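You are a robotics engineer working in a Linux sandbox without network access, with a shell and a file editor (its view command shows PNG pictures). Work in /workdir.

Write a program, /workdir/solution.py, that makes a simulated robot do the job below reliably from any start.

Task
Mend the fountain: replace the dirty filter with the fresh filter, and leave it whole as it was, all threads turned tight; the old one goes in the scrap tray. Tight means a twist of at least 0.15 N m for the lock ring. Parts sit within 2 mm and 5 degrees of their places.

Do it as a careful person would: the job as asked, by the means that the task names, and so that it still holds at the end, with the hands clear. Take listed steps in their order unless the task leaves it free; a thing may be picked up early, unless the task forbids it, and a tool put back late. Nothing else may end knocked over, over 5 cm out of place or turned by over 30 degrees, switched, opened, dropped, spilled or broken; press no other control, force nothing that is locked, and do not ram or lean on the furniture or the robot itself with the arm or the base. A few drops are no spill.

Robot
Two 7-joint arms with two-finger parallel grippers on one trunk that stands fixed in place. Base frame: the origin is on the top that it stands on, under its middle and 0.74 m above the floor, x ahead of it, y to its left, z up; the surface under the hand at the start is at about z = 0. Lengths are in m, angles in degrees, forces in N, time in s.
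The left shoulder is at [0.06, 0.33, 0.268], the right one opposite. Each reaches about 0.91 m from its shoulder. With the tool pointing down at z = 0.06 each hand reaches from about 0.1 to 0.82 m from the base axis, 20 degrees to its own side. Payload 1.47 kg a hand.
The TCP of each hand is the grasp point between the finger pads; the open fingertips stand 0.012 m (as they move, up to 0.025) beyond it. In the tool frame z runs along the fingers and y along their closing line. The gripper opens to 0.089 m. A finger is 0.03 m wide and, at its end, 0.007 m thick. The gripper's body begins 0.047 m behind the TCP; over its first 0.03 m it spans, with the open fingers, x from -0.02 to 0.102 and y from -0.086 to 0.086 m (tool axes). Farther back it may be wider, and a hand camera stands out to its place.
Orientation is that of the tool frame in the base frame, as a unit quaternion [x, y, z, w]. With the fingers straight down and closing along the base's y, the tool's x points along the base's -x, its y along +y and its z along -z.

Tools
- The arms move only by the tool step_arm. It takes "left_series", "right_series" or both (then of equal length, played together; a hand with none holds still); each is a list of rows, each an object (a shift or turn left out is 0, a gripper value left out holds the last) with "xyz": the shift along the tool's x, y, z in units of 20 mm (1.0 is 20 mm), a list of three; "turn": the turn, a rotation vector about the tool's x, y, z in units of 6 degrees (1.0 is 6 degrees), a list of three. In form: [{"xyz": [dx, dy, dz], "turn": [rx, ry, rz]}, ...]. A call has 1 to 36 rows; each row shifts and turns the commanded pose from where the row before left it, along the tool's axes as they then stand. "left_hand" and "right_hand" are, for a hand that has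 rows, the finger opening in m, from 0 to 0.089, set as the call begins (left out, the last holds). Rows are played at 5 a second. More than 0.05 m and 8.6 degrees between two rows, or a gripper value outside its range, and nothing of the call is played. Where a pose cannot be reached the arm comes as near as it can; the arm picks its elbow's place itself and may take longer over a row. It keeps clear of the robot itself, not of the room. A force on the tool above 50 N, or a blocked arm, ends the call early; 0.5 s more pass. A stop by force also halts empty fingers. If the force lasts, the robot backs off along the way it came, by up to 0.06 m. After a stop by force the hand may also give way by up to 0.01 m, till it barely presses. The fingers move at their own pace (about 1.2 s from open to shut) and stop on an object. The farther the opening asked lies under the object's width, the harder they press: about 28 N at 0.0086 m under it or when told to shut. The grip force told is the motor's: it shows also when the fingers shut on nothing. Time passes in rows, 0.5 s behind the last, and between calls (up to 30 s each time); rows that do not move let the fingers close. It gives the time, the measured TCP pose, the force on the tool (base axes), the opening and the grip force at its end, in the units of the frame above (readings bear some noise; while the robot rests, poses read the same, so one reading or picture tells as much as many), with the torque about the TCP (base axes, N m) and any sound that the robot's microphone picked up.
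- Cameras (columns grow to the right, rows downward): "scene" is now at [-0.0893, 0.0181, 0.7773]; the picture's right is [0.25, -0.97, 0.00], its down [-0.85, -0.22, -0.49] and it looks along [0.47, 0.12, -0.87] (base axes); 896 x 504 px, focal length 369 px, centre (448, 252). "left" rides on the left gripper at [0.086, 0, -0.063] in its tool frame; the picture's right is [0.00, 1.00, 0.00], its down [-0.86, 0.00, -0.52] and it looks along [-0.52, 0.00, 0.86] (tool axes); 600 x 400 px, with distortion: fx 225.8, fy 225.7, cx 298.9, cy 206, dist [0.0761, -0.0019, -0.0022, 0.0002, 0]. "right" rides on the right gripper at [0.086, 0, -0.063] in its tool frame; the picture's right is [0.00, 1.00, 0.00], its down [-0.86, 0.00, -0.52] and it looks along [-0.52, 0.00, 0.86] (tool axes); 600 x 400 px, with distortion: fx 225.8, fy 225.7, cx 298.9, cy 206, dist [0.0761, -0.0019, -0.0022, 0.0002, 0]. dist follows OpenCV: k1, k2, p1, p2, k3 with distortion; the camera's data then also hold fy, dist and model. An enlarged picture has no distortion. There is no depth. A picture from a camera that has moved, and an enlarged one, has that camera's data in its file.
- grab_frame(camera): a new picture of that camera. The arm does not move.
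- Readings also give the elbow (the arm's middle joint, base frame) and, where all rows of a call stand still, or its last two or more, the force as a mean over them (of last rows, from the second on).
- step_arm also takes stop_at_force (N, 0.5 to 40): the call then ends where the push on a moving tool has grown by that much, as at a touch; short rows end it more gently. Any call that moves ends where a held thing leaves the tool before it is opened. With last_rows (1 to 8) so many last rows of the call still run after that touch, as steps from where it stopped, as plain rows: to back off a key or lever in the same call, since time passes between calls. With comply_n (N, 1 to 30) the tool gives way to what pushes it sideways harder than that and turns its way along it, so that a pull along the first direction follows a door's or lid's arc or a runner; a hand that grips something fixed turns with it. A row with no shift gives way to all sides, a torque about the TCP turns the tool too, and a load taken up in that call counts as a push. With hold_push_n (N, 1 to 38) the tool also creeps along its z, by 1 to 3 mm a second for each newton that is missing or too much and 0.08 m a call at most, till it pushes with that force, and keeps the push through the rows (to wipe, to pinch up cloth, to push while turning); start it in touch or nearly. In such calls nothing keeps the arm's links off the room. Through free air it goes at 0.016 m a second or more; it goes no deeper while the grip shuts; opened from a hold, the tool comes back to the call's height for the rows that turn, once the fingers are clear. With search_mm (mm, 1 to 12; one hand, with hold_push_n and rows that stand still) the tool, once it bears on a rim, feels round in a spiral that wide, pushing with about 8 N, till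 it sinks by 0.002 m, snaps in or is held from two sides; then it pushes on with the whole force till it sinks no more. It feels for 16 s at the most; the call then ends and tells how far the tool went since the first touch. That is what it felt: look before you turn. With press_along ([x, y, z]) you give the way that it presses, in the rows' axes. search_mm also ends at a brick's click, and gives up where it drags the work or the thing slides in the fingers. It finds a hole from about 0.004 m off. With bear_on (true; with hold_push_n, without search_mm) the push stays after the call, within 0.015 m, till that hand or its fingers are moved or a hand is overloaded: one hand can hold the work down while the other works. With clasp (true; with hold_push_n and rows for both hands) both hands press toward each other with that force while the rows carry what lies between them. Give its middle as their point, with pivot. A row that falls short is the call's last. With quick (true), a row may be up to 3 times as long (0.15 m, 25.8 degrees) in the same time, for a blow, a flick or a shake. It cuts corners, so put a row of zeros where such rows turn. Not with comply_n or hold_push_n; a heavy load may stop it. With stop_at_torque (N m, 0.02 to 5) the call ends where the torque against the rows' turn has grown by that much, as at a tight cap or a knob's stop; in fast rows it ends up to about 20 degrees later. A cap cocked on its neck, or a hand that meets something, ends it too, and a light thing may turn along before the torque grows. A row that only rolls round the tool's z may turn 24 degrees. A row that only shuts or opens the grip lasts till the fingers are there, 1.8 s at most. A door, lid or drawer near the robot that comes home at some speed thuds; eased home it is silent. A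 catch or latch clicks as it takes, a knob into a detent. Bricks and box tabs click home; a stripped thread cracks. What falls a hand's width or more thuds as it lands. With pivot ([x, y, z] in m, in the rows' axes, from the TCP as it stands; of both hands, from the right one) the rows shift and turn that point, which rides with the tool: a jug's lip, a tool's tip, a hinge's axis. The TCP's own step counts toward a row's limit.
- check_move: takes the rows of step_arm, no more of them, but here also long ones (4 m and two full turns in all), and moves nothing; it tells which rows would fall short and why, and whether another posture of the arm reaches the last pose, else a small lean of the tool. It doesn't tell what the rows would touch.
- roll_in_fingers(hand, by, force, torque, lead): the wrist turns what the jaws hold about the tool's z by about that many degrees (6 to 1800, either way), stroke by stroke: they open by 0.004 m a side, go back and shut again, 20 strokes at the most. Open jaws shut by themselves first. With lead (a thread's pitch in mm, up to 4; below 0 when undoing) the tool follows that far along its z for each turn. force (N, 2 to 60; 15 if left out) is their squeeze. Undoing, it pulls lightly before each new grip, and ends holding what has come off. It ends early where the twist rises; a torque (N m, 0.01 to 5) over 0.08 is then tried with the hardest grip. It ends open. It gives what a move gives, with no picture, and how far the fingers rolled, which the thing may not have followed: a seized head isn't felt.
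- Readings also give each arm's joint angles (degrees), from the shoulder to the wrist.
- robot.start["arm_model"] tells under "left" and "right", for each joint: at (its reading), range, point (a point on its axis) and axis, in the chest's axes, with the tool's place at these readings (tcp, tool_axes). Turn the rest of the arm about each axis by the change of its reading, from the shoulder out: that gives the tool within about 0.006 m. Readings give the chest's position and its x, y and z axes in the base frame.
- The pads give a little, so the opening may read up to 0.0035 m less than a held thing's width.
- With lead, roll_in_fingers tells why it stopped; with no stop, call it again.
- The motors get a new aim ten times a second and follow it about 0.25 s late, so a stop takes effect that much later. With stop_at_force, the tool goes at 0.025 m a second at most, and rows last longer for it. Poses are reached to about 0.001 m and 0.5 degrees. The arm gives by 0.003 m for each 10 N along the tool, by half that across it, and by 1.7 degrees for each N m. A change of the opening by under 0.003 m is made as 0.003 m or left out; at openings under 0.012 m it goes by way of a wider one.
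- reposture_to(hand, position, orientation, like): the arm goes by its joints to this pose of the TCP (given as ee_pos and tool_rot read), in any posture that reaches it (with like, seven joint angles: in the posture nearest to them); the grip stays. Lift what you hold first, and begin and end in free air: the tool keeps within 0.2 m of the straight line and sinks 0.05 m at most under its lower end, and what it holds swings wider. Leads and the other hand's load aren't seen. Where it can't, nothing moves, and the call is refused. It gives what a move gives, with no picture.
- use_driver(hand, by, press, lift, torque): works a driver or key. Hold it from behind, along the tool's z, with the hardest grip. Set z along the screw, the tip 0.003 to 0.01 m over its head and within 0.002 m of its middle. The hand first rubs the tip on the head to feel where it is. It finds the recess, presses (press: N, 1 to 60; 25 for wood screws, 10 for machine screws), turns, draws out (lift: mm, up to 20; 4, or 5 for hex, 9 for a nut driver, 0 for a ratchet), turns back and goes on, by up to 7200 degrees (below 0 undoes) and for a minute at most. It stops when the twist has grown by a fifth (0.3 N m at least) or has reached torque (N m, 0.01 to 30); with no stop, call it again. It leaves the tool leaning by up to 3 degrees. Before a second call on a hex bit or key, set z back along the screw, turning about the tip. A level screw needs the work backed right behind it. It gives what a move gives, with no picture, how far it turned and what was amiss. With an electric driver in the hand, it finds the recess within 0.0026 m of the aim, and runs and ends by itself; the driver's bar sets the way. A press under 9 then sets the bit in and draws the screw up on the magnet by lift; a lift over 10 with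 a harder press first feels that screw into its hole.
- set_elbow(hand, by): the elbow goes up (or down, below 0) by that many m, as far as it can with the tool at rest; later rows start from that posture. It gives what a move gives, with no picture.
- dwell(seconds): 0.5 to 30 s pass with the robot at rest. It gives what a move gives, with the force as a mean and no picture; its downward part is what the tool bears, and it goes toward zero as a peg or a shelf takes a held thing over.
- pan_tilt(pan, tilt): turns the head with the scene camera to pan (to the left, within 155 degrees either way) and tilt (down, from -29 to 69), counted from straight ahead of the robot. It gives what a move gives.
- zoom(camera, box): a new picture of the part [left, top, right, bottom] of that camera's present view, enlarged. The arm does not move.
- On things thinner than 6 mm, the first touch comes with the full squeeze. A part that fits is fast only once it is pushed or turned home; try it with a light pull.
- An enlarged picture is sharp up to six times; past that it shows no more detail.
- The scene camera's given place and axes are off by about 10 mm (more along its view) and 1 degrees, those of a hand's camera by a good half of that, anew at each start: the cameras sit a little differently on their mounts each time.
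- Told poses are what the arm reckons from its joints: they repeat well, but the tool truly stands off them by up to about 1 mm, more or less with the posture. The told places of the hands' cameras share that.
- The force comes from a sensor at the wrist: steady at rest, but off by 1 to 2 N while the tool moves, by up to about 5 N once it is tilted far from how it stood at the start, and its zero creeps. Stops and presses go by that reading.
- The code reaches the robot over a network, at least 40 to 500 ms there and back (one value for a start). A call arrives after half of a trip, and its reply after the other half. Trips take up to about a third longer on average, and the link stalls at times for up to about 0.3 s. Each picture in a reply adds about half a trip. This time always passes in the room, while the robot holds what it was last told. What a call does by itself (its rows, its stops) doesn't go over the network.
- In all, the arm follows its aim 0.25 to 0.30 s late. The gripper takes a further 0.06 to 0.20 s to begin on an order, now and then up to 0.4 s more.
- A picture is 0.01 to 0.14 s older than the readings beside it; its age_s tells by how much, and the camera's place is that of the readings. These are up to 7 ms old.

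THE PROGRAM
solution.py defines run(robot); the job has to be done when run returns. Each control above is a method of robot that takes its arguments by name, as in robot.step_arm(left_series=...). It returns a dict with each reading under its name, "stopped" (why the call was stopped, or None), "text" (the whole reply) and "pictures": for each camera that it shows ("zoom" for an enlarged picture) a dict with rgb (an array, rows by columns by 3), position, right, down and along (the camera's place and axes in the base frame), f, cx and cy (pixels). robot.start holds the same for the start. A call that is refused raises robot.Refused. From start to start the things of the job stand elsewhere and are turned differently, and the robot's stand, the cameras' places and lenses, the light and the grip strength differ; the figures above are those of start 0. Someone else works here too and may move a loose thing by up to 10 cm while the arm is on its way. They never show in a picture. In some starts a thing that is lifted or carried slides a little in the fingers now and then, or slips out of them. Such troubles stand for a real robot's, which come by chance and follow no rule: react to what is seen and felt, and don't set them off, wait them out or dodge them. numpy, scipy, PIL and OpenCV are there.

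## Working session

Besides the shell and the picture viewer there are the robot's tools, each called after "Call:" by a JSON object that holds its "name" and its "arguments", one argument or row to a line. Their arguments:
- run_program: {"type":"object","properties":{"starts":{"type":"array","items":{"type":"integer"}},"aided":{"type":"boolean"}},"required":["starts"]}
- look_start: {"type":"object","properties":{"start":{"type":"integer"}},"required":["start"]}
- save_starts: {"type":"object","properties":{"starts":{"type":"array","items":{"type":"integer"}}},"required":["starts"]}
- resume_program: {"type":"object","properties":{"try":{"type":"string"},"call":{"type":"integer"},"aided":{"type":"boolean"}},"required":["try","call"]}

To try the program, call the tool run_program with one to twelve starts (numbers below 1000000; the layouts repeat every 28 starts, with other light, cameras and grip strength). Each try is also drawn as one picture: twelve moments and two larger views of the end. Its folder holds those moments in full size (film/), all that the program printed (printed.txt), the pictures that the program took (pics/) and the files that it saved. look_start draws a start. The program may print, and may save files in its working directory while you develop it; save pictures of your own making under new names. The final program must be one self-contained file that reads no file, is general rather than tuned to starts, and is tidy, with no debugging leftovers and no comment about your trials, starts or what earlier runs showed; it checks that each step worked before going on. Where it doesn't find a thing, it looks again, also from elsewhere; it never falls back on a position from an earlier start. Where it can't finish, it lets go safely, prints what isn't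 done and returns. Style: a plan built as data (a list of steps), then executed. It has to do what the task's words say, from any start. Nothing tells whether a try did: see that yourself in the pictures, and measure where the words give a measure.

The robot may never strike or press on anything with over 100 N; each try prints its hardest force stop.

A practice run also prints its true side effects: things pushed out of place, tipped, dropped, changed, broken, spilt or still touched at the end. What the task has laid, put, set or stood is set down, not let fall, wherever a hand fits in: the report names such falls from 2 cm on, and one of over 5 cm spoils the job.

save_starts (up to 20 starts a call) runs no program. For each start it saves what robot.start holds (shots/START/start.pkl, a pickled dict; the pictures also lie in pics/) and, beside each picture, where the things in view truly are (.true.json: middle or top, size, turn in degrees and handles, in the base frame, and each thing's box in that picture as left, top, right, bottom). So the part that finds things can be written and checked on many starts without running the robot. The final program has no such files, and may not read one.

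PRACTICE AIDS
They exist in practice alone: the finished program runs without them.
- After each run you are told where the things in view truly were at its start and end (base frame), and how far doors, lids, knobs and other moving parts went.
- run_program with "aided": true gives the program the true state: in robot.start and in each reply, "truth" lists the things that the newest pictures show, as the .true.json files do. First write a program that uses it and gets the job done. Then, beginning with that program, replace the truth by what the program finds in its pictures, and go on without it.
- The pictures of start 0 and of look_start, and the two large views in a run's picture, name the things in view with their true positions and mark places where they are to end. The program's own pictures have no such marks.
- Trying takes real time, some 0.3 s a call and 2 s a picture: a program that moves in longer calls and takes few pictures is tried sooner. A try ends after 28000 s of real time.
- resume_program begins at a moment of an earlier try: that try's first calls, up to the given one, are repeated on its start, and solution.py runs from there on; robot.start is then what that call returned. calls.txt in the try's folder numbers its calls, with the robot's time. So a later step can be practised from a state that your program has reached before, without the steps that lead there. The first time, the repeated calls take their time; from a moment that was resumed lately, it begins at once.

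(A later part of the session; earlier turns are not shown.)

Call:
{"name": "run_program", "arguments": {
  "starts": [4,10,13,3,14,15,16,17,18,19,22,25],
  "aided": true
}}

```text
start 4: the program ran to its end; ended at 192 s after 99 calls; force stops 0; side effects: none; picture: runs/031_start4/film.png
truly, at the start (base frame, m): fountain basin middle [0.27, -0.171, 0.079], turned -124.0 degrees; drinking dish middle [0.27, -0.171, 0.081], turned -124.0 degrees; fresh filter middle [0.245, -0.281, 0.008], turned -101.0 degrees; flower stem middle [0.271, -0.167, 0.121], turned -126.0 degrees; petal ring middle [0.271, -0.166, 0.143], turned -127.0 degrees; lock ring middle [0.27, -0.17, 0.099], turned -124.0 degrees; nozzle cap middle [0.271, -0.165, 0.16], turned -124.0 degrees; scrap top [0.222, 0.118, -0.001], turned 68.0 degrees; steel cat dish middle [0.392, -0.462, 0.016], turned -78.0 degrees; fountain leaflet middle [0.496, 0.148, 0.127], turned -86.0 degrees
truly, at the end (base frame, m): fountain basin middle [0.27, -0.335, 0.079], turned -111.0 degrees; drinking dish middle [0.27, -0.336, 0.081], turned -111.0 degrees; fresh filter middle [0.257, -0.452, 0.007], turned -100.0 degrees; flower stem middle [0.27, -0.333, 0.121], turned -113.0 degrees; petal ring middle [0.271, -0.332, 0.143], turned -114.0 degrees; lock ring middle [0.27, -0.334, 0.099], turned -111.0 degrees; nozzle cap middle [0.271, -0.33, 0.16], turned -111.0 degrees; dirty filter middle [0.27, -0.337, 0.062], turned -111.0 degrees; scrap top [0.222, 0.118, -0.001], turned 68.0 degrees; clay flowerpot middle [0.199, 0.57, 0.047], turned -78.0 degrees; clay flowerpot middle [0.464, 0.472, 0.058], turned -78.0 degrees; steel cat dish middle [0.392, -0.462, 0.016], turned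 -78.0 degrees
free the fresh filter if the fountain stands on it: the fountain does not stand level
free the fresh filter if the fountain stands on it: the fountain does not stand level
free the fresh filter if the fountain stands on it: the fountain does not stand level
Not done: free the fresh filter if the fountain stands on it; find the fresh filter; pull off the nozzle cap; take off the petal ring; take off the flower stem; unscrew the lock ring; take off the drinking dish; put the dirty filter in the scrap tray; put in the fresh filter; put back the drinking dish; put back the lock ring; tighten the lock ring; put back the flower stem; put back the petal ring; put back the nozzle cap; press the nozzle cap home; take the hands clear

start 10: the program crashed; ended at 149 s after 61 calls; force stops 0; side effects: none; picture: runs/031_start10/film.png
truly, at the start (base frame, m): fountain basin middle [0.158, -0.599, 0.093], turned -93.0 degrees; drinking dish middle [0.158, -0.598, 0.094], turned -93.0 degrees; fresh filter middle [0.145, -0.658, 0.01], turned -47.0 degrees; flower stem middle [0.16, -0.589, 0.134], turned -93.0 degrees; petal ring middle [0.161, -0.584, 0.155], turned -92.0 degrees; lock ring middle [0.159, -0.594, 0.112], turned -93.0 degrees; nozzle cap middle [0.162, -0.582, 0.171], turned -93.0 degrees; scrap top [-0.092, -0.14, 0.003], turned -57.0 degrees; fountain leaflet middle [0.255, -0.176, 0.131], turned -49.0 degrees; clay flowerpot middle [0.119, 0.114, 0.062], turned -57.0 degrees; steel cat dish middle [0.387, -0.783, 0.02], turned -57.0 degrees
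truly, at the end (base frame, m): fountain basin middle [0.169, -0.54, 0.079], turned -94.0 degrees; drinking dish middle [0.169, -0.54, 0.08], turned -94.0 degrees; fresh filter middle [0.114, -0.709, 0.01], turned -47.0 degrees; flower stem middle [0.169, -0.54, 0.121], turned -90.0 degrees; petal ring middle [0.169, -0.541, 0.143], turned -92.0 degrees; lock ring middle [0.169, -0.54, 0.099], turned -94.0 degrees; nozzle cap middle [0.169, -0.54, 0.159], turned -94.0 degrees; dirty filter middle [0.169, -0.54, 0.062], turned -94.0 degrees; scrap top [-0.092, -0.14, 0.003], turned -57.0 degrees; steel cat dish middle [0.387, -0.783, 0.02], turned -57.0 degrees
Traceback (most recent call last):
  File "solution.py", line 1480, in run
    try: _run(PROXY)
         ~~~~^^^^^^^
  File "solution.py", line 1443, in run
    if not job.attempt(step):
           ~~~~~~~~~~~^^^^^^
  File "solution.py", line 1387, in attempt
    step.action(self, *step.things)
    ~~~~~~~~~~~^^^^^^^^^^^^^^^^^^^^
  File "solution.py", line 1311, in take_off
    arm = self.pick_up(thing, places)
  File "solution.py", line 1171, in pick_up
    self.pry_cap()
    ~~~~~~~~~~~~^^
  File "solution.py", line 1186, in pry_cap
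    arm, tool = self.reach_for(PETALS, self.room.seat(PETALS), PRYING)
                                                               ^^^^^^
NameError: name 'PRYING' is not defined. Did you mean: 'RING'?

start 13: the program ran to its end; ended at 154 s after 78 calls; force stops 0; side effects: none; picture: runs/031_start13/film.png
truly, at the start (base frame, m): fountain basin middle [0.254, -0.282, 0.084], turned -112.0 degrees; drinking dish middle [0.254, -0.282, 0.085], turned -112.0 degrees; fresh filter middle [0.218, -0.335, 0.001], turned -76.0 degrees; flower stem middle [0.259, -0.274, 0.125], turned -111.0 degrees; petal ring middle [0.261, -0.27, 0.146], turned -111.0 degrees; lock ring middle [0.256, -0.278, 0.103], turned -112.0 degrees; nozzle cap middle [0.263, -0.268, 0.162], turned -112.0 degrees; dirty filter middle [0.252, -0.285, 0.067], turned -112.0 degrees; scrap top [0.276, 0.216, -0.006], turned -94.0 degrees; fountain leaflet middle [0.565, -0.094, 0.123], turned -97.0 degrees; steel cat dish middle [0.268, -0.586, 0.012], turned -94.0 degrees; steel cat dish middle [0.538, -0.467, 0.012], turned -94.0 degrees
truly, at the end (base frame, m): fountain basin middle [0.268, -0.217, 0.076], turned -112.0 degrees; drinking dish middle [0.268, -0.218, 0.077], turned -112.0 degrees; fresh filter middle [0.225, -0.31, 0.001], turned -77.0 degrees; flower stem middle [0.27, -0.214, 0.117], turned -113.0 degrees; petal ring middle [0.271, -0.212, 0.139], turned -117.0 degrees; lock ring middle [0.269, -0.215, 0.096], turned -112.0 degrees; nozzle cap middle [0.271, -0.211, 0.156], turned -112.0 degrees; dirty filter middle [0.268, -0.218, 0.059], turned -112.0 degrees; scrap top [0.276, 0.216, -0.006], turned -94.0 degrees; steel cat dish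 middle [0.268, -0.586, 0.012], turned -94.0 degrees; clay flowerpot middle [0.37, 0.459, 0.043], turned -94.0 degrees
free the fresh filter if the fountain stands on it: no hand can get at the fresh filter
free the fresh filter if the fountain stands on it: no hand can get at the fresh filter
free the fresh filter if the fountain stands on it: no hand can get at the fresh filter
Not done: free the fresh filter if the fountain stands on it; find the fresh filter; pull off the nozzle cap; take off the petal ring; take off the flower stem; unscrew the lock ring; take off the drinking dish; put the dirty filter in the scrap tray; put in the fresh filter; put back the drinking dish; put back the lock ring; tighten the lock ring; put back the flower stem; put back the petal ring; put back the nozzle cap; press the nozzle cap home; take the hands clear

start 3: the program crashed; ended at 104 s after 54 calls; force stops 0; side effects: none; picture: runs/031_start3/film.png
truly, at the start (base frame, m): fountain basin middle [0.196, 0.16, 0.079], turned -125.0 degrees; drinking dish middle [0.196, 0.16, 0.081], turned -125.0 degrees; fresh filter middle [0.197, -0.083, 0.01], turned -101.0 degrees; flower stem middle [0.196, 0.16, 0.121], turned -125.0 degrees; petal ring middle [0.196, 0.16, 0.143], turned -125.0 degrees; lock ring middle [0.196, 0.16, 0.099], turned -125.0 degrees; nozzle cap middle [0.196, 0.16, 0.159], turned -125.0 degrees; scrap top [0.303, 0.368, 0.003], turned -103.0 degrees; steel cat dish middle [0.458, -0.346, 0.02], turned -103.0 degrees; scrap tray middle [0.303, 0.368, 0.01], turned -103.0 degrees; clay flowerpot middle [0.433, 0.595, 0.052], turned -103.0 degrees
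truly, at the end (base frame, m): fountain basin middle [0.196, 0.16, 0.079], turned -125.0 degrees; drinking dish middle [0.196, 0.16, 0.081], turned -125.0 degrees; fresh filter middle [0.197, -0.083, 0.01], turned -101.0 degrees; flower stem middle [0.196, 0.16, 0.121], turned -125.0 degrees; petal ring middle [0.196, 0.16, 0.143], turned -125.0 degrees; lock ring middle [0.196, 0.16, 0.099], turned -125.0 degrees; nozzle cap middle [0.196, 0.16, 0.159], turned -125.0 degrees; scrap top [0.303, 0.368, 0.003], turned -103.0 degrees; scrap tray middle [0.303, 0.368, 0.01], turned -103.0 degrees; clay flowerpot middle [0.433, 0.595, 0.052], turned -103.0 degrees; fountain leaflet middle [0.531, 0.069, 0.132], turned -98.0 degrees
Traceback (most recent call last):
  File "solution.py", line 1480, in run
    try: _run(PROXY)
         ~~~~^^^^^^^
  File "solution.py", line 1443, in run
    if not job.attempt(step):
           ~~~~~~~~~~~^^^^^^
  File "solution.py", line 1387, in attempt
    step.action(self, *step.things)
    ~~~~~~~~~~~^^^^^^^^^^^^^^^^^^^^
  File "solution.py", line 1311, in take_off
    arm = self.pick_up(thing, places)
  File "solution.py", line 1171, in pick_up
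    self.pry_cap()
    ~~~~~~~~~~~~^^
  File "solution.py", line 1186, in pry_cap
    arm, tool = self.reach_for(PETALS, self.room.seat(PETALS), PRYING)
                                                               ^^^^^^
NameError: name 'PRYING' is not defined. Did you mean: 'RING'?

start 14: the program crashed; ended at 114 s after 55 calls; force stops 0; side effects: none; picture: runs/031_start14/film.png
truly, at the start (base frame, m): fountain basin middle [0.198, 0.166, 0.073], turned -94.0 degrees; drinking dish middle [0.198, 0.166, 0.075], turned -94.0 degrees; fresh filter middle [0.28, -0.138, 0.005], turned -83.0 degrees; flower stem middle [0.198, 0.166, 0.115], turned -94.0 degrees; petal ring middle [0.198, 0.166, 0.137], turned -94.0 degrees; lock ring middle [0.198, 0.166, 0.094], turned -94.0 degrees; nozzle cap middle [0.198, 0.166, 0.154], turned -94.0 degrees; scrap top [0.242, 0.427, -0.002], turned -87.0 degrees; clay flowerpot middle [0.303, 0.681, 0.046], turned -87.0 degrees; clay flowerpot middle [0.551, 0.545, 0.057], turned -87.0 degrees; scrap tray middle [0.242, 0.427, 0.005], turned -87.0 degrees; fountain leaflet middle [0.515, 0.226, 0.126], turned -80.0 degrees
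truly, at the end (base frame, m): fountain basin middle [0.198, 0.166, 0.073], turned -94.0 degrees; drinking dish middle [0.198, 0.166, 0.075], turned -94.0 degrees; fresh filter middle [0.28, -0.138, 0.005], turned -83.0 degrees; flower stem middle [0.198, 0.166, 0.115], turned -94.0 degrees; petal ring middle [0.198, 0.166, 0.137], turned -94.0 degrees; lock ring middle [0.198, 0.166, 0.094], turned -94.0 degrees; nozzle cap middle [0.198, 0.166, 0.154], turned -94.0 degrees; scrap top [0.242, 0.427, -0.002], turned -87.0 degrees; fountain leaflet middle [0.515, 0.226, 0.126], turned -80.0 degrees; clay flowerpot middle [0.303, 0.681, 0.046], turned -87.0 degrees; scrap tray middle [0.242, 0.427, 0.005], turned -87.0 degrees; clay flowerpot middle [0.551, 0.545, 0.057], turned -87.0 degrees
Traceback (most recent call last):
  File "solution.py", line 1480, in run
    try: _run(PROXY)
         ~~~~^^^^^^^
  File "solution.py", line 1443, in run
    if not job.attempt(step):
           ~~~~~~~~~~~^^^^^^
  File "solution.py", line 1387, in attempt
    step.action(self, *step.things)
    ~~~~~~~~~~~^^^^^^^^^^^^^^^^^^^^
  File "solution.py", line 1311, in take_off
    arm = self.pick_up(thing, places)
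  File "solution.py", line 1171, in pick_up
    self.pry_cap()
    ~~~~~~~~~~~~^^
  File "solution.py", line 1186, in pry_cap
    arm, tool = self.reach_for(PETALS, self.room.seat(PETALS), PRYING)
                                                               ^^^^^^
NameError: name 'PRYING' is not defined. Did you mean: 'RING'?

start 15: the program crashed; ended at 118 s after 55 calls; force stops 0; side effects: none; picture: runs/031_start15/film.png
truly, at the start (base frame, m): fountain basin middle [0.276, 0.12, 0.077], turned -128.0 degrees; drinking dish middle [0.276, 0.12, 0.078], turned -128.0 degrees; fresh filter middle [0.287, -0.188, 0.008], turned -94.0 degrees; flower stem middle [0.276, 0.12, 0.119], turned -128.0 degrees; petal ring middle [0.276, 0.12, 0.141], turned -128.0 degrees; lock ring middle [0.276, 0.12, 0.097], turned -128.0 degrees; nozzle cap middle [0.276, 0.12, 0.157], turned -128.0 degrees; scrap top [0.327, 0.368, 0.001], turned -99.0 degrees; fountain leaflet middle [0.551, 0.028, 0.13], turned -103.0 degrees; scrap tray middle [0.327, 0.368, 0.008], turned -99.0 degrees; clay flowerpot middle [0.44, 0.604, 0.05], turned -99.0 degrees
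truly, at the end (base frame, m): fountain basin middle [0.276, 0.12, 0.077], turned -128.0 degrees; drinking dish middle [0.276, 0.12, 0.078], turned -128.0 degrees; fresh filter middle [0.287, -0.188, 0.008], turned -94.0 degrees; flower stem middle [0.276, 0.12, 0.119], turned -128.0 degrees; petal ring middle [0.276, 0.12, 0.141], turned -128.0 degrees; lock ring middle [0.276, 0.12, 0.097], turned -128.0 degrees; nozzle cap middle [0.276, 0.12, 0.157], turned -128.0 degrees; scrap top [0.327, 0.368, 0.001], turned -99.0 degrees; fountain leaflet middle [0.551, 0.028, 0.13], turned -103.0 degrees; scrap tray middle [0.327, 0.368, 0.008], turned -99.0 degrees; clay flowerpot middle [0.44, 0.604, 0.05], turned -99.0 degrees
Traceback (most recent call last):
  File "solution.py", line 1480, in run
    try: _run(PROXY)
         ~~~~^^^^^^^
  File "solution.py", line 1443, in run
    if not job.attempt(step):
           ~~~~~~~~~~~^^^^^^
  File "solution.py", line 1387, in attempt
    step.action(self, *step.things)
    ~~~~~~~~~~~^^^^^^^^^^^^^^^^^^^^
  File "solution.py", line 1311, in take_off
    arm = self.pick_up(thing, places)
  File "solution.py", line 1171, in pick_up
    self.pry_cap()
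    ~~~~~~~~~~~~^^
  File "solution.py", line 1186, in pry_cap
    arm, tool = self.reach_for(PETALS, self.room.seat(PETALS), PRYING)
                                                               ^^^^^^
NameError: name 'PRYING' is not defined. Did you mean: 'RING'?

start 16: the program crashed; ended at 100 s after 52 calls; force stops 0; side effects: none; picture: runs/031_start16/film.png
truly, at the start (base frame, m): fountain basin middle [0.307, 0.202, 0.073], turned -106.0 degrees; drinking dish middle [0.307, 0.202, 0.074], turned -106.0 degrees; fresh filter middle [0.123, -0.136, 0.004], turned -108.0 degrees; flower stem middle [0.307, 0.202, 0.115], turned -106.0 degrees; petal ring middle [0.307, 0.202, 0.137], turned -106.0 degrees; lock ring middle [0.307, 0.202, 0.093], turned -106.0 degrees; nozzle cap middle [0.307, 0.202, 0.153], turned -106.0 degrees; scrap top [0.306, 0.428, -0.003], turned -94.0 degrees; fountain leaflet middle [0.544, 0.146, 0.125], turned -94.0 degrees; clay flowerpot middle [0.396, 0.673, 0.046], turned -94.0 degrees; scrap tray middle [0.306, 0.428, 0.004], turned -94.0 degrees; clay flowerpot middle [0.627, 0.508, 0.056], turned -94.0 degrees
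truly, at the end (base frame, m): fountain basin middle [0.307, 0.202, 0.073], turned -106.0 degrees; drinking dish middle [0.307, 0.202, 0.074], turned -106.0 degrees; fresh filter middle [0.123, -0.136, 0.004], turned -108.0 degrees; flower stem middle [0.307, 0.202, 0.115], turned -106.0 degrees; petal ring middle [0.307, 0.202, 0.137], turned -106.0 degrees; lock ring middle [0.307, 0.202, 0.093], turned -106.0 degrees; nozzle cap middle [0.307, 0.202, 0.153], turned -106.0 degrees; dirty filter middle [0.307, 0.202, 0.056], turned -106.0 degrees; scrap top [0.306, 0.428, -0.003], turned -94.0 degrees; fountain leaflet middle [0.544, 0.146, 0.125], turned -94.0 degrees; scrap tray middle [0.306, 0.428, 0.004], turned -94.0 degrees; clay flowerpot middle [0.396, 0.673, 0.046], turned -94.0 degrees
Traceback (most recent call last):
  File "solution.py", line 1480, in run
    try: _run(PROXY)
         ~~~~^^^^^^^
  File "solution.py", line 1443, in run
    if not job.attempt(step):
           ~~~~~~~~~~~^^^^^^
  File "solution.py", line 1387, in attempt
    step.action(self, *step.things)
    ~~~~~~~~~~~^^^^^^^^^^^^^^^^^^^^
  File "solution.py", line 1311, in take_off
    arm = self.pick_up(thing, places)
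  File "solution.py", line 1171, in pick_up
    self.pry_cap()
    ~~~~~~~~~~~~^^
  File "solution.py", line 1186, in pry_cap
    arm, tool = self.reach_for(PETALS, self.room.seat(PETALS), PRYING)
                                                               ^^^^^^
NameError: name 'PRYING' is not defined. Did you mean: 'RING'?

start 17: the program crashed; ended at 95 s after 53 calls; force stops 0; side effects: none; picture: runs/031_start17/film.png
truly, at the start (base frame, m): fountain basin middle [0.192, 0.126, 0.079], turned -107.0 degrees; drinking dish middle [0.192, 0.126, 0.08], turned -107.0 degrees; fresh filter middle [0.229, -0.121, 0.01], turned -98.0 degrees; flower stem middle [0.192, 0.126, 0.121], turned -107.0 degrees; petal ring middle [0.192, 0.126, 0.143], turned -107.0 degrees; nozzle cap middle [0.192, 0.126, 0.159], turned -107.0 degrees; dirty filter middle [0.192, 0.126, 0.062], turned -107.0 degrees; scrap top [0.274, 0.356, 0.003], turned -89.0 degrees; fountain leaflet middle [0.552, 0.092, 0.132], turned -107.0 degrees; clay flowerpot middle [0.342, 0.607, 0.052], turned -89.0 degrees; scrap tray middle [0.274, 0.356, 0.01], turned -89.0 degrees; clay flowerpot middle [0.586, 0.464, 0.062], turned -89.0 degrees
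truly, at the end (base frame, m): fountain basin middle [0.192, 0.126, 0.079], turned -107.0 degrees; drinking dish middle [0.192, 0.126, 0.08], turned -107.0 degrees; fresh filter middle [0.229, -0.121, 0.01], turned -98.0 degrees; flower stem middle [0.192, 0.126, 0.121], turned -107.0 degrees; petal ring middle [0.192, 0.126, 0.143], turned -107.0 degrees; lock ring middle [0.192, 0.126, 0.099], turned -107.0 degrees; nozzle cap middle [0.192, 0.126, 0.159], turned -107.0 degrees; scrap top [0.274, 0.356, 0.003], turned -89.0 degrees; scrap tray middle [0.274, 0.356, 0.01], turned -89.0 degrees; clay flowerpot middle [0.342, 0.607, 0.052], turned -89.0 degrees; fountain leaflet middle [0.552, 0.092, 0.132], turned -107.0 degrees
Traceback (most recent call last):
  File "solution.py", line 1480, in run
    try: _run(PROXY)
         ~~~~^^^^^^^
  File "solution.py", line 1443, in run
    if not job.attempt(step):
           ~~~~~~~~~~~^^^^^^
  File "solution.py", line 1387, in attempt
    step.action(self, *step.things)
    ~~~~~~~~~~~^^^^^^^^^^^^^^^^^^^^
  File "solution.py", line 1311, in take_off
    arm = self.pick_up(thing, places)
  File "solution.py", line 1171, in pick_up
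    self.pry_cap()
    ~~~~~~~~~~~~^^
  File "solution.py", line 1186, in pry_cap
    arm, tool = self.reach_for(PETALS, self.room.seat(PETALS), PRYING)
                                                               ^^^^^^
NameError: name 'PRYING' is not defined. Did you mean: 'RING'?

start 18: the program crashed; ended at 101 s after 53 calls; force stops 0; side effects: none; picture: runs/031_start18/film.png
truly, at the start (base frame, m): fountain basin middle [0.199, 0.089, 0.072], turned -73.0 degrees; drinking dish middle [0.199, 0.089, 0.073], turned -73.0 degrees; fresh filter middle [0.26, -0.117, 0.003], turned -92.0 degrees; flower stem middle [0.199, 0.089, 0.114], turned -73.0 degrees; petal ring middle [0.199, 0.089, 0.136], turned -73.0 degrees; lock ring middle [0.199, 0.089, 0.092], turned -73.0 degrees; nozzle cap middle [0.199, 0.089, 0.152], turned -73.0 degrees; scrap top [0.271, 0.402, -0.004], turned -86.0 degrees; fountain leaflet middle [0.58, 0.067, 0.124], turned -90.0 degrees; clay flowerpot middle [0.331, 0.656, 0.045], turned -86.0 degrees; scrap tray middle [0.271, 0.402, 0.003], turned -86.0 degrees; clay flowerpot middle [0.579, 0.522, 0.055], turned -86.0 degrees
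truly, at the end (base frame, m): fountain basin middle [0.199, 0.089, 0.072], turned -73.0 degrees; drinking dish middle [0.199, 0.089, 0.073], turned -73.0 degrees; fresh filter middle [0.26, -0.117, 0.003], turned -92.0 degrees; flower stem middle [0.199, 0.089, 0.114], turned -73.0 degrees; petal ring middle [0.199, 0.089, 0.136], turned -73.0 degrees; lock ring middle [0.199, 0.089, 0.092], turned -73.0 degrees; nozzle cap middle [0.199, 0.089, 0.152], turned -73.0 degrees; scrap top [0.271, 0.402, -0.004], turned -86.0 degrees; clay flowerpot middle [0.331, 0.656, 0.045], turned -86.0 degrees; scrap tray middle [0.271, 0.402, 0.003], turned -86.0 degrees; fountain leaflet middle [0.58, 0.067, 0.124], turned -90.0 degrees
Traceback (most recent call last):
  File "solution.py", line 1480, in run
    try: _run(PROXY)
         ~~~~^^^^^^^
  File "solution.py", line 1443, in run
    if not job.attempt(step):
           ~~~~~~~~~~~^^^^^^
  File "solution.py", line 1387, in attempt
    step.action(self, *step.things)
    ~~~~~~~~~~~^^^^^^^^^^^^^^^^^^^^
  File "solution.py", line 1311, in take_off
    arm = self.pick_up(thing, places)
  File "solution.py", line 1171, in pick_up
    self.pry_cap()
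    ~~~~~~~~~~~~^^
  File "solution.py", line 1186, in pry_cap
    arm, tool = self.reach_for(PETALS, self.room.seat(PETALS), PRYING)
                                                               ^^^^^^
NameError: name 'PRYING' is not defined. Did you mean: 'RING'?

start 19: the program crashed; ended at 103 s after 53 calls; force stops 0; side effects: none; picture: runs/031_start19/film.png
truly, at the start (base frame, m): fountain basin middle [0.227, 0.081, 0.076], turned -123.0 degrees; drinking dish middle [0.227, 0.081, 0.078], turned -123.0 degrees; fresh filter middle [0.181, -0.222, 0.007], turned -93.0 degrees; flower stem middle [0.227, 0.081, 0.118], turned -123.0 degrees; petal ring middle [0.227, 0.081, 0.14], turned -123.0 degrees; nozzle cap middle [0.227, 0.081, 0.156], turned -123.0 degrees; scrap top [0.242, 0.335, 0.0], turned -94.0 degrees; fountain leaflet middle [0.518, -0.035, 0.129], turned -104.0 degrees; clay flowerpot middle [0.563, 0.414, 0.059], turned -94.0 degrees; clay flowerpot middle [0.333, 0.58, 0.049], turned -94.0 degrees; steel cat dish middle [0.513, -0.344, 0.017], turned -94.0 degrees; scrap tray middle [0.242, 0.335, 0.007], turned -94.0 degrees
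truly, at the end (base frame, m): fountain basin middle [0.227, 0.081, 0.076], turned -123.0 degrees; drinking dish middle [0.227, 0.081, 0.078], turned -123.0 degrees; fresh filter middle [0.181, -0.222, 0.007], turned -93.0 degrees; flower stem middle [0.227, 0.081, 0.118], turned -123.0 degrees; petal ring middle [0.227, 0.081, 0.14], turned -123.0 degrees; lock ring middle [0.227, 0.081, 0.096], turned -123.0 degrees; nozzle cap middle [0.227, 0.081, 0.156], turned -123.0 degrees; scrap top [0.242, 0.335, 0.0], turned -94.0 degrees; fountain leaflet middle [0.518, -0.035, 0.129], turned -104.0 degrees; scrap tray middle [0.242, 0.335, 0.007], turned -94.0 degrees; clay flowerpot middle [0.333, 0.58, 0.049], turned -94.0 degrees
Traceback (most recent call last):
  File "solution.py", line 1480, in run
    try: _run(PROXY)
         ~~~~^^^^^^^
  File "solution.py", line 1443, in run
    if not job.attempt(step):
           ~~~~~~~~~~~^^^^^^
  File "solution.py", line 1387, in attempt
    step.action(self, *step.things)
    ~~~~~~~~~~~^^^^^^^^^^^^^^^^^^^^
  File "solution.py", line 1311, in take_off
    arm = self.pick_up(thing, places)
  File "solution.py", line 1171, in pick_up
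    self.pry_cap()
    ~~~~~~~~~~~~^^
  File "solution.py", line 1186, in pry_cap
    arm, tool = self.reach_for(PETALS, self.room.seat(PETALS), PRYING)
                                                               ^^^^^^
NameError: name 'PRYING' is not defined. Did you mean: 'RING'?

start 22: the program crashed; ended at 95 s after 52 calls; force stops 0; side effects: none; picture: runs/031_start22/film.png
truly, at the start (base frame, m): fountain basin middle [0.204, 0.071, 0.077], turned -129.0 degrees; drinking dish middle [0.204, 0.071, 0.079], turned -129.0 degrees; fresh filter middle [0.197, -0.266, 0.008], turned -87.0 degrees; flower stem middle [0.204, 0.071, 0.119], turned -129.0 degrees; petal ring middle [0.204, 0.071, 0.141], turned -129.0 degrees; nozzle cap middle [0.204, 0.071, 0.158], turned -129.0 degrees; scrap top [0.269, 0.339, 0.001], turned -91.0 degrees; fountain leaflet middle [0.564, 0.077, 0.13], turned -103.0 degrees; scrap tray middle [0.269, 0.339, 0.008], turned -91.0 degrees; clay flowerpot middle [0.587, 0.432, 0.06], turned -91.0 degrees; steel cat dish middle [0.57, -0.328, 0.019], turned -91.0 degrees; clay flowerpot middle [0.35, 0.587, 0.05], turned -91.0 degrees
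truly, at the end (base frame, m): fountain basin middle [0.204, 0.071, 0.077], turned -129.0 degrees; drinking dish middle [0.204, 0.071, 0.079], turned -129.0 degrees; fresh filter middle [0.197, -0.266, 0.008], turned -87.0 degrees; flower stem middle [0.204, 0.071, 0.119], turned -129.0 degrees; petal ring middle [0.204, 0.071, 0.141], turned -129.0 degrees; lock ring middle [0.204, 0.071, 0.097], turned -129.0 degrees; nozzle cap middle [0.204, 0.071, 0.158], turned -129.0 degrees; scrap top [0.269, 0.339, 0.001], turned -91.0 degrees; clay flowerpot middle [0.35, 0.587, 0.05], turned -91.0 degrees; scrap tray middle [0.269, 0.339, 0.008], turned -91.0 degrees; fountain leaflet middle [0.564, 0.077, 0.13], turned -103.0 degrees
Traceback (most recent call last):
  File "solution.py", line 1480, in run
    try: _run(PROXY)
         ~~~~^^^^^^^
  File "solution.py", line 1443, in run
    if not job.attempt(step):
           ~~~~~~~~~~~^^^^^^
  File "solution.py", line 1387, in attempt
    step.action(self, *step.things)
    ~~~~~~~~~~~^^^^^^^^^^^^^^^^^^^^
  File "solution.py", line 1311, in take_off
    arm = self.pick_up(thing, places)
  File "solution.py", line 1171, in pick_up
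    self.pry_cap()
    ~~~~~~~~~~~~^^
  File "solution.py", line 1186, in pry_cap
    arm, tool = self.reach_for(PETALS, self.room.seat(PETALS), PRYING)
                                                               ^^^^^^
NameError: name 'PRYING' is not defined. Did you mean: 'RING'?

start 25: the program crashed; ended at 104 s after 55 calls; force stops 0; side effects: none; picture: runs/031_start25/film.png
truly, at the start (base frame, m): fountain basin middle [0.204, 0.084, 0.078], turned -79.0 degrees; drinking dish middle [0.204, 0.084, 0.079], turned -79.0 degrees; fresh filter middle [0.256, -0.194, 0.009], turned -99.0 degrees; flower stem middle [0.204, 0.084, 0.12], turned -79.0 degrees; petal ring middle [0.204, 0.084, 0.142], turned -79.0 degrees; nozzle cap middle [0.204, 0.084, 0.158], turned -79.0 degrees; scrap top [0.333, 0.355, 0.002], turned -94.0 degrees; fountain leaflet middle [0.591, 0.065, 0.13], turned -92.0 degrees; scrap tray middle [0.333, 0.355, 0.009], turned -94.0 degrees; clay flowerpot middle [0.424, 0.6, 0.05], turned -94.0 degrees; clay flowerpot middle [0.654, 0.434, 0.061], turned -94.0 degrees
truly, at the end (base frame, m): fountain basin middle [0.204, 0.084, 0.078], turned -79.0 degrees; drinking dish middle [0.204, 0.084, 0.079], turned -79.0 degrees; fresh filter middle [0.256, -0.194, 0.009], turned -99.0 degrees; flower stem middle [0.204, 0.084, 0.12], turned -79.0 degrees; petal ring middle [0.204, 0.084, 0.142], turned -79.0 degrees; lock ring middle [0.204, 0.084, 0.098], turned -79.0 degrees; nozzle cap middle [0.204, 0.084, 0.158], turned -79.0 degrees; scrap top [0.333, 0.355, 0.002], turned -94.0 degrees; clay flowerpot middle [0.424, 0.6, 0.05], turned -94.0 degrees; scrap tray middle [0.333, 0.355, 0.009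], turned -94.0 degrees; fountain leaflet middle [0.591, 0.065, 0.13], turned -92.0 degrees
Traceback (most recent call last):
  File "solution.py", line 1480, in run
    try: _run(PROXY)
         ~~~~^^^^^^^
  File "solution.py", line 1443, in run
    if not job.attempt(step):
           ~~~~~~~~~~~^^^^^^
  File "solution.py", line 1387, in attempt
    step.action(self, *step.things)
    ~~~~~~~~~~~^^^^^^^^^^^^^^^^^^^^
  File "solution.py", line 1311, in take_off
    arm = self.pick_up(thing, places)
  File "solution.py", line 1171, in pick_up
    self.pry_cap()
    ~~~~~~~~~~~~^^
  File "solution.py", line 1186, in pry_cap
    arm, tool = self.reach_for(PETALS, self.room.seat(PETALS), PRYING)
                                                               ^^^^^^
NameError: name 'PRYING' is not defined. Did you mean: 'RING'?
```

```bash
cd /workdir && cat build.sh && wc -l src/*.py
```

```text
#!/bin/bash
# ./build.sh dev|final
cd /workdir
if [ "$1" = final ]; then cat src/*.py | grep -v '#DEV$' > solution.py; else cat src/*.py dev/proxy.py > solution.py; fi
python3 -m py_compile solution.py && wc -l solution.py
  125 src/a_base.py
  106 src/b_shapes.py
   83 src/c_things.py
  201 src/d_vision.py
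   99 src/e_room.py
  222 src/f_arm.py
  197 src/g_watch.py
   74 src/h_choice.py
  340 src/i_job.py
 1447 total
```

```bash
cd /workdir && cat src/a_base.py src/b_shapes.py src/c_things.py
```

```text
"""Replace the filter of the flower fountain.

The parts are strung on the post of the basin. They are taken off from the top down and
parked on the table, the filters are swapped, and the parts go back in reverse order.
Lengths are in m, angles in degrees, and poses are 4 x 4 matrices in the base frame.
"""
from contextlib import suppress
from copy import copy
from dataclasses import dataclass, replace
from itertools import chain, islice, product, repeat
from operator import itemgetter
from typing import Callable, NamedTuple

import cv2
import numpy as np
from scipy import ndimage
from scipy.optimize import least_squares
from scipy.spatial.transform import Rotation

first_of = itemgetter(0)


class Trouble(Exception):
    """A step did not work out."""


# ---------------------------------------------------------------- geometry

def shift(x=0.0, y=0.0, z=0.0):
    pose = np.eye(4)
    pose[:3, 3] = x, y, z
    return pose


def turn(x=0.0, y=0.0, z=0.0):
    """The turn by a rotation vector."""
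    pose = np.eye(4)
    pose[:3, :3] = cv2.Rodrigues(np.radians([x, y, z]))[0]
    return pose


def inverse(pose):
    return np.linalg.inv(pose)


def carry(pose, points):
    return np.asarray(points) @ pose[:3, :3].T + pose[:3, 3]


def turn_of(pose):
    return Rotation.from_matrix(pose[:3, :3]).as_rotvec(degrees=True)


def nudged(pose, change):
    """The pose after a shift (mm) and a turn in its own axes."""
    return pose @ shift(*np.asarray(change[:3]) / 1000) @ turn(*change[3:])


def length(vectors):
    return np.linalg.norm(vectors, axis=-1)


def unit(vectors):
    return vectors / np.maximum(length(vectors), 1e-12)[..., None]


def level(vector):
    """The level direction of a vector."""
    return unit(vector * (1, 1, 0))


def wrap(angle, period=360):
    return (angle + period / 2) % period - period / 2


def bearing(vectors):
    return np.degrees(np.arctan2(vectors[..., 1], vectors[..., 0]))


def around(radius, angles, z=0.0):
    angles = np.radians(angles)
    return np.stack(np.broadcast_arrays(radius * np.cos(angles), radius * np.sin(angles), z), -1)


def tilt_of(pose):
    return np.degrees(np.arccos(np.clip(pose[2, 2], -1, 1)))


def yaw_of(poses):
    return np.degrees(np.arctan2(poses[..., 1, 0] - poses[..., 0, 1], poses[..., 0, 0] + poses[..., 1, 1]))


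def upright(pose, z):
    """The pose set upright at a height."""
    return shift(*pose[:2, 3], z) @ turn(z=yaw_of(pose))


def apart(first, second):
    """The level distance between poses."""
    return length((first - second)[..., :2, 3])


def pointing(heading, lean=0.0):
    """The tool pointing down with its camera looking along the heading, leaning to the camera's side."""
    return turn(z=heading) @ turn(y=180 - lean)


def heading_of(tools):
    return yaw_of(tools @ turn(y=180))


def about(point, change):
    """The same turn, but about a point."""
    return shift(*point) @ change @ shift(*-point)


def strides(poses, pace, degrees=7.0):
    """Poses at most a pace apart along straight ways through the given ones, without the first."""
    path = []
    for start, end in zip(poses, poses[1:]):
        change = inverse(start) @ end
        way, twist = change[:3, 3], turn_of(change)
        count = int(max(length(way) / pace, length(twist) / degrees)) + 1
        path += [start @ shift(*way * share) @ turn(*twist * share) for share in np.arange(1, count + 1) / count]
    return path


# ---------------------------------------------------------------- shapes
# A shape has edges (points with their directions), faces (points on its upper side),
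# and tells which points it hides from an eye.

def line(start, end, step=0.0015):
    count = max(2, int(length(end - start) / step))
    return start + np.outer((np.arange(count) + 0.5) / count, end - start), np.tile(unit(end - start), (count, 1))


def circle(radius, z):
    angles = np.linspace(0, 360, int(500 * radius ** 0.55), endpoint=False)
    return around(radius, angles, z), around(1, angles + 90)


def through_slab(start, way, low, high):
    way = np.where(np.abs(way) < 1e-9, 1e-9, way)
    first, second = (low - start) / way, (high - start) / way
    return np.minimum(first, second), np.maximum(first, second)


def through_circle(start, way, radius):
    square = (way[:, :2] ** 2).sum(1) + 1e-12
    middle = -(start[:, :2] * way[:, :2]).sum(1) / square
    half = np.sqrt((middle ** 2 - ((start[:, :2] ** 2).sum(1) - radius ** 2) / square).clip(0))
    return middle - half, middle + half


class Drum:
    """An upright cylinder or tube in mm. Shown names its visible edges; "back" is the top's far half."""

    def __init__(self, radius, foot, top, shown="foot top side bore", bore=0.0):
        self.radius, self.foot, self.top, self.bore = np.array([radius, foot, top, bore]) / 1000
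        self.has_sides = "side" in shown
        circles = {"foot": (self.radius, self.foot), "top": (self.radius, self.top),
                   "back": (self.radius, self.top), "bore": (self.bore, self.top), "exit": (self.bore, self.foot)}
        self.circles = {name: circle(*circles[name]) for name in shown.split() if name in circles}
        self.faces = circle((self.radius + self.bore) / 2 * (top > foot), self.top)[0][::3]

    def edges(self, eye):
        for name, (points, ways) in self.circles.items():
            kept = (np.cross(ways, eye - points)[:, 2] > 0) | (name != "back")
            yield points[kept], ways[kept]
        if self.has_sides and length(eye[:2]) > 1.2 * self.radius:
            spread = np.degrees(np.arccos(self.radius / length(eye[:2])))
            for angle in bearing(eye) + np.array([spread, -spread]):
                yield line(*around(self.radius, angle, np.array([self.foot, self.top])))

    def hides(self, points, eye, skin=0.0003):
        if self.top == self.foot:
            return np.zeros(len(points), bool)
        way = eye - points
        walls = through_circle(points, way, self.radius - skin)
        ends = through_slab(points[:, 2], way[:, 2], self.foot + skin, self.top - skin)
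        enter, leave = np.maximum(walls[0], ends[0]).clip(0), np.minimum(walls[1], ends[1])
        hole = through_circle(points, way, self.bore + skin if self.bore else 0.0)
        return (enter < leave) & ~((hole[0] <= enter) & (leave <= hole[1]))


class Block:
    """A box between two corners in mm, which shows the top edges along its x."""

    def __init__(self, first, second):
        self.first, self.second = np.array([first, second]) / 1000
        self.faces = np.zeros((0, 3))

    def edges(self, eye):
        (left, near, _), (right, far, top) = self.first, self.second
        return [line(np.array([left, y, top]), np.array([right, y, top]), step=0.004) for y in (near, far)]

    def hides(self, points, eye):
        enter, leave = through_slab(points, unit(eye - points), self.first, self.second)
        return enter.max(1).clip(0.001) < leave.min(1)


class Group:
    """Shapes that stand together in a frame."""

    def __init__(self, shapes, frame=np.eye(4)):
        self.shapes, self.frame, self.unframe = shapes, frame, inverse(frame)
        self.faces = carry(frame, np.concatenate([shape.faces for shape in shapes]))

    def edges(self, eye):
        eye = carry(self.unframe, eye)
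        for shape in self.shapes:
            for points, ways in shape.edges(eye):
                yield carry(self.frame, points), ways @ self.frame[:3, :3].T

    def hides(self, points, eye):
        points, eye = carry(self.unframe, points), carry(self.unframe, eye)
        return np.any([shape.hides(points, eye) for shape in self.shapes], 0)


def wreath(shape, count, out=0.0, squeeze=1.0):
    """Copies of a shape round the axis, so many mm out, narrowed by the squeeze."""
    frame = shift(x=out / 1000) @ np.diag([1, squeeze, 1, 1])
    return Group([Group([shape], turn(z=360 * index / count) @ frame) for index in range(count)])


def fingers(opening):
    """The fingers in the tool frame."""
    inner = 500 * opening
    tip = np.sqrt(55 ** 2 - (inner - 9) ** 2) - 30.5
    return wreath(Group([Block((-16, inner - 1, -60), (16, inner + thickness, tip - back))
                         for thickness, back in ((8, -1), (18, 14), (45, 40))]), 2)


# ---------------------------------------------------------------- the things of the job

# Ranges of log(red / green), of log(green / blue) and of green.
YELLOW = ((-0.1, 0.5), (0.8, 9.0), (50, 999))
PINK = ((0.12, 0.8), (-0.6, -0.03), (40, 999))
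GREEN = ((-2.0, -0.2), (0.2, 3.0), (25, 999))
OLIVE = ((-0.08, 0.19), (-0.04, 0.9), (25, 235))
WHITE = ((-0.14, 0.12), (-0.14, 0.14), (105, 999))
GREY = ((-0.25, 0.1), (-0.3, 0.08), (20, 190))
DARK = ((-0.25, 0.1), (-0.3, 0.08), (15, 125))
PALE = ((-0.7, 0.1), (-0.4, 0.1), (60, 999))
WOOD = ((0.13, 0.58), (0.0, 0.55), (20, 190))
CLAY = ((0.62, 2.0), (0.1, 1.5), (15, 190))


@dataclass(frozen=True, eq=False)
class Thing:
    """A thing with its origin in the middle of its foot."""
    name: str
    shape: Group
    colour: tuple
    radius: float
    height: float
    patch: float            # radius of the disc that its colour fills
    period: int = 0         # the turn after which it looks the same; 0 if it is round
    seat: float = 0.0       # height of its foot in the fountain
    width: float = 0.0      # of the hub that it is held by
    hold: float = 0.0       # height at which the pads hold it
    lean: float = 0.0       # of the tool, so that the post passes behind the hand
    flats: range = range(0, 360, 15)    # the headings at which the pads lie well on the hub

    def grip(self, angle):
        """The tool's pose in the thing's frame."""
        return shift(z=self.hold) @ pointing(angle, self.lean) @ shift(x=-0.0002 * self.lean, z=-0.018)

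    def grips(self):
        return np.array([self.grip(angle) for angle in self.flats])


CAP = Thing("nozzle cap", Group([
    Drum(12, 0, 10, "foot back side"), Drum(10.3, 10, 13, "back"), Drum(1.75, 16.2, 16.2, "top"),
]), YELLOW, radius=0.012, height=0.016, patch=0.012, seat=0.152, width=0.024, hold=0.010)
PETALS = Thing("petal ring", Group([
    Drum(12.8, 0, 14, "top side bore", bore=6.4), wreath(Drum(15.6, 0, 1.7, "foot back"), 6, out=27, squeeze=0.66),
]), PINK, radius=0.043, height=0.014, patch=0.034, period=60, seat=0.137, width=0.026, hold=0.012)
STEM = Thing("flower stem", Group([
    Drum(10.7, 0, 30, bore=6.4), wreath(Drum(15, 10.2, 12, "foot back"), 2, out=26, squeeze=0.575),
]), GREEN, radius=0.042, height=0.030, patch=0.016, period=180, seat=0.107, width=0.021, hold=0.023,
    flats=range(0, 360, 36))
RING = Thing("lock ring", Group([
    Drum(16.6, 3, 14, bore=9), Drum(12, 0, 3, "exit", bore=9),
]), GREY, radius=0.017, height=0.014, patch=0.017, seat=0.093, width=0.0335, hold=0.010)
DISH = Thing("drinking dish", Group([
    Drum(88, 5.6, 12.1, "foot back", bore=85), Drum(86, 5.6, 8.1, "", bore=9.5), Drum(19.7, 8.1, 23, bore=9.5),
    wreath(Drum(2.7, 8.1, 8.1, "top"), 12, out=66),
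]), WHITE, radius=0.088, height=0.023, patch=0.088, period=30, seat=0.070, width=0.040, hold=0.019, lean=30,
    flats=range(15, 360, 30))
FRESH_FILTER = Thing("fresh filter", Group([
    Drum(55, 0, 9, "foot top bore", bore=51.5), Drum(52, 0, 7, "", bore=9), Drum(17, 7, 22, bore=9),
    wreath(Block((19, -1.5, 7), (50, 1.5, 9)), 6),
]), WHITE, radius=0.055, height=0.022, patch=0.055, period=60, seat=0.052, width=0.034, hold=0.019, lean=30,
    flats=range(15, 360, 30))
DIRTY_FILTER = replace(FRESH_FILTER, name="dirty filter", colour=OLIVE)
POST = Group([Drum(7.7, 52, 90, "side"), Drum(8.5, 90, 100, ""), Drum(6, 100, 158, "side back"),
              Drum(4.8, 158, 160, "top")])
BASIN = Thing("fountain", Group([
    Drum(86.2, 20, 74.5, "back bore", bore=80), Drum(82, 52, 59, "bore", bore=56.5), POST,
]), PALE, radius=0.088, height=0.075, patch=0.088, period=60)
TRAY = Thing("scrap tray", Group([
    Drum(80, 0, 4, "", bore=50), wreath(Block((-72, 82, 0), (72, 85, 22)), 4),
]), DARK, radius=0.11, height=0.022, patch=0.09, period=90)
FLOWER = replace(PETALS, shape=Group([PETALS.shape, Group([CAP.shape], shift(z=CAP.seat - PETALS.seat))]))
BRIM = replace(DISH, colour=PALE, period=0)

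STACK = [DIRTY_FILTER, DISH, RING, STEM, PETALS, CAP]
POST_TIP = 0.160
BASIN_FOOT = 0.073
DISH_FLOOR = 0.078
TRAY_FLOOR = 0.004
PITCH = 2                               # of the lock ring's thread, in mm
PROUD = {RING: 0.006, CAP: 0.001}       # how far above their seats these rest until they are fastened
```

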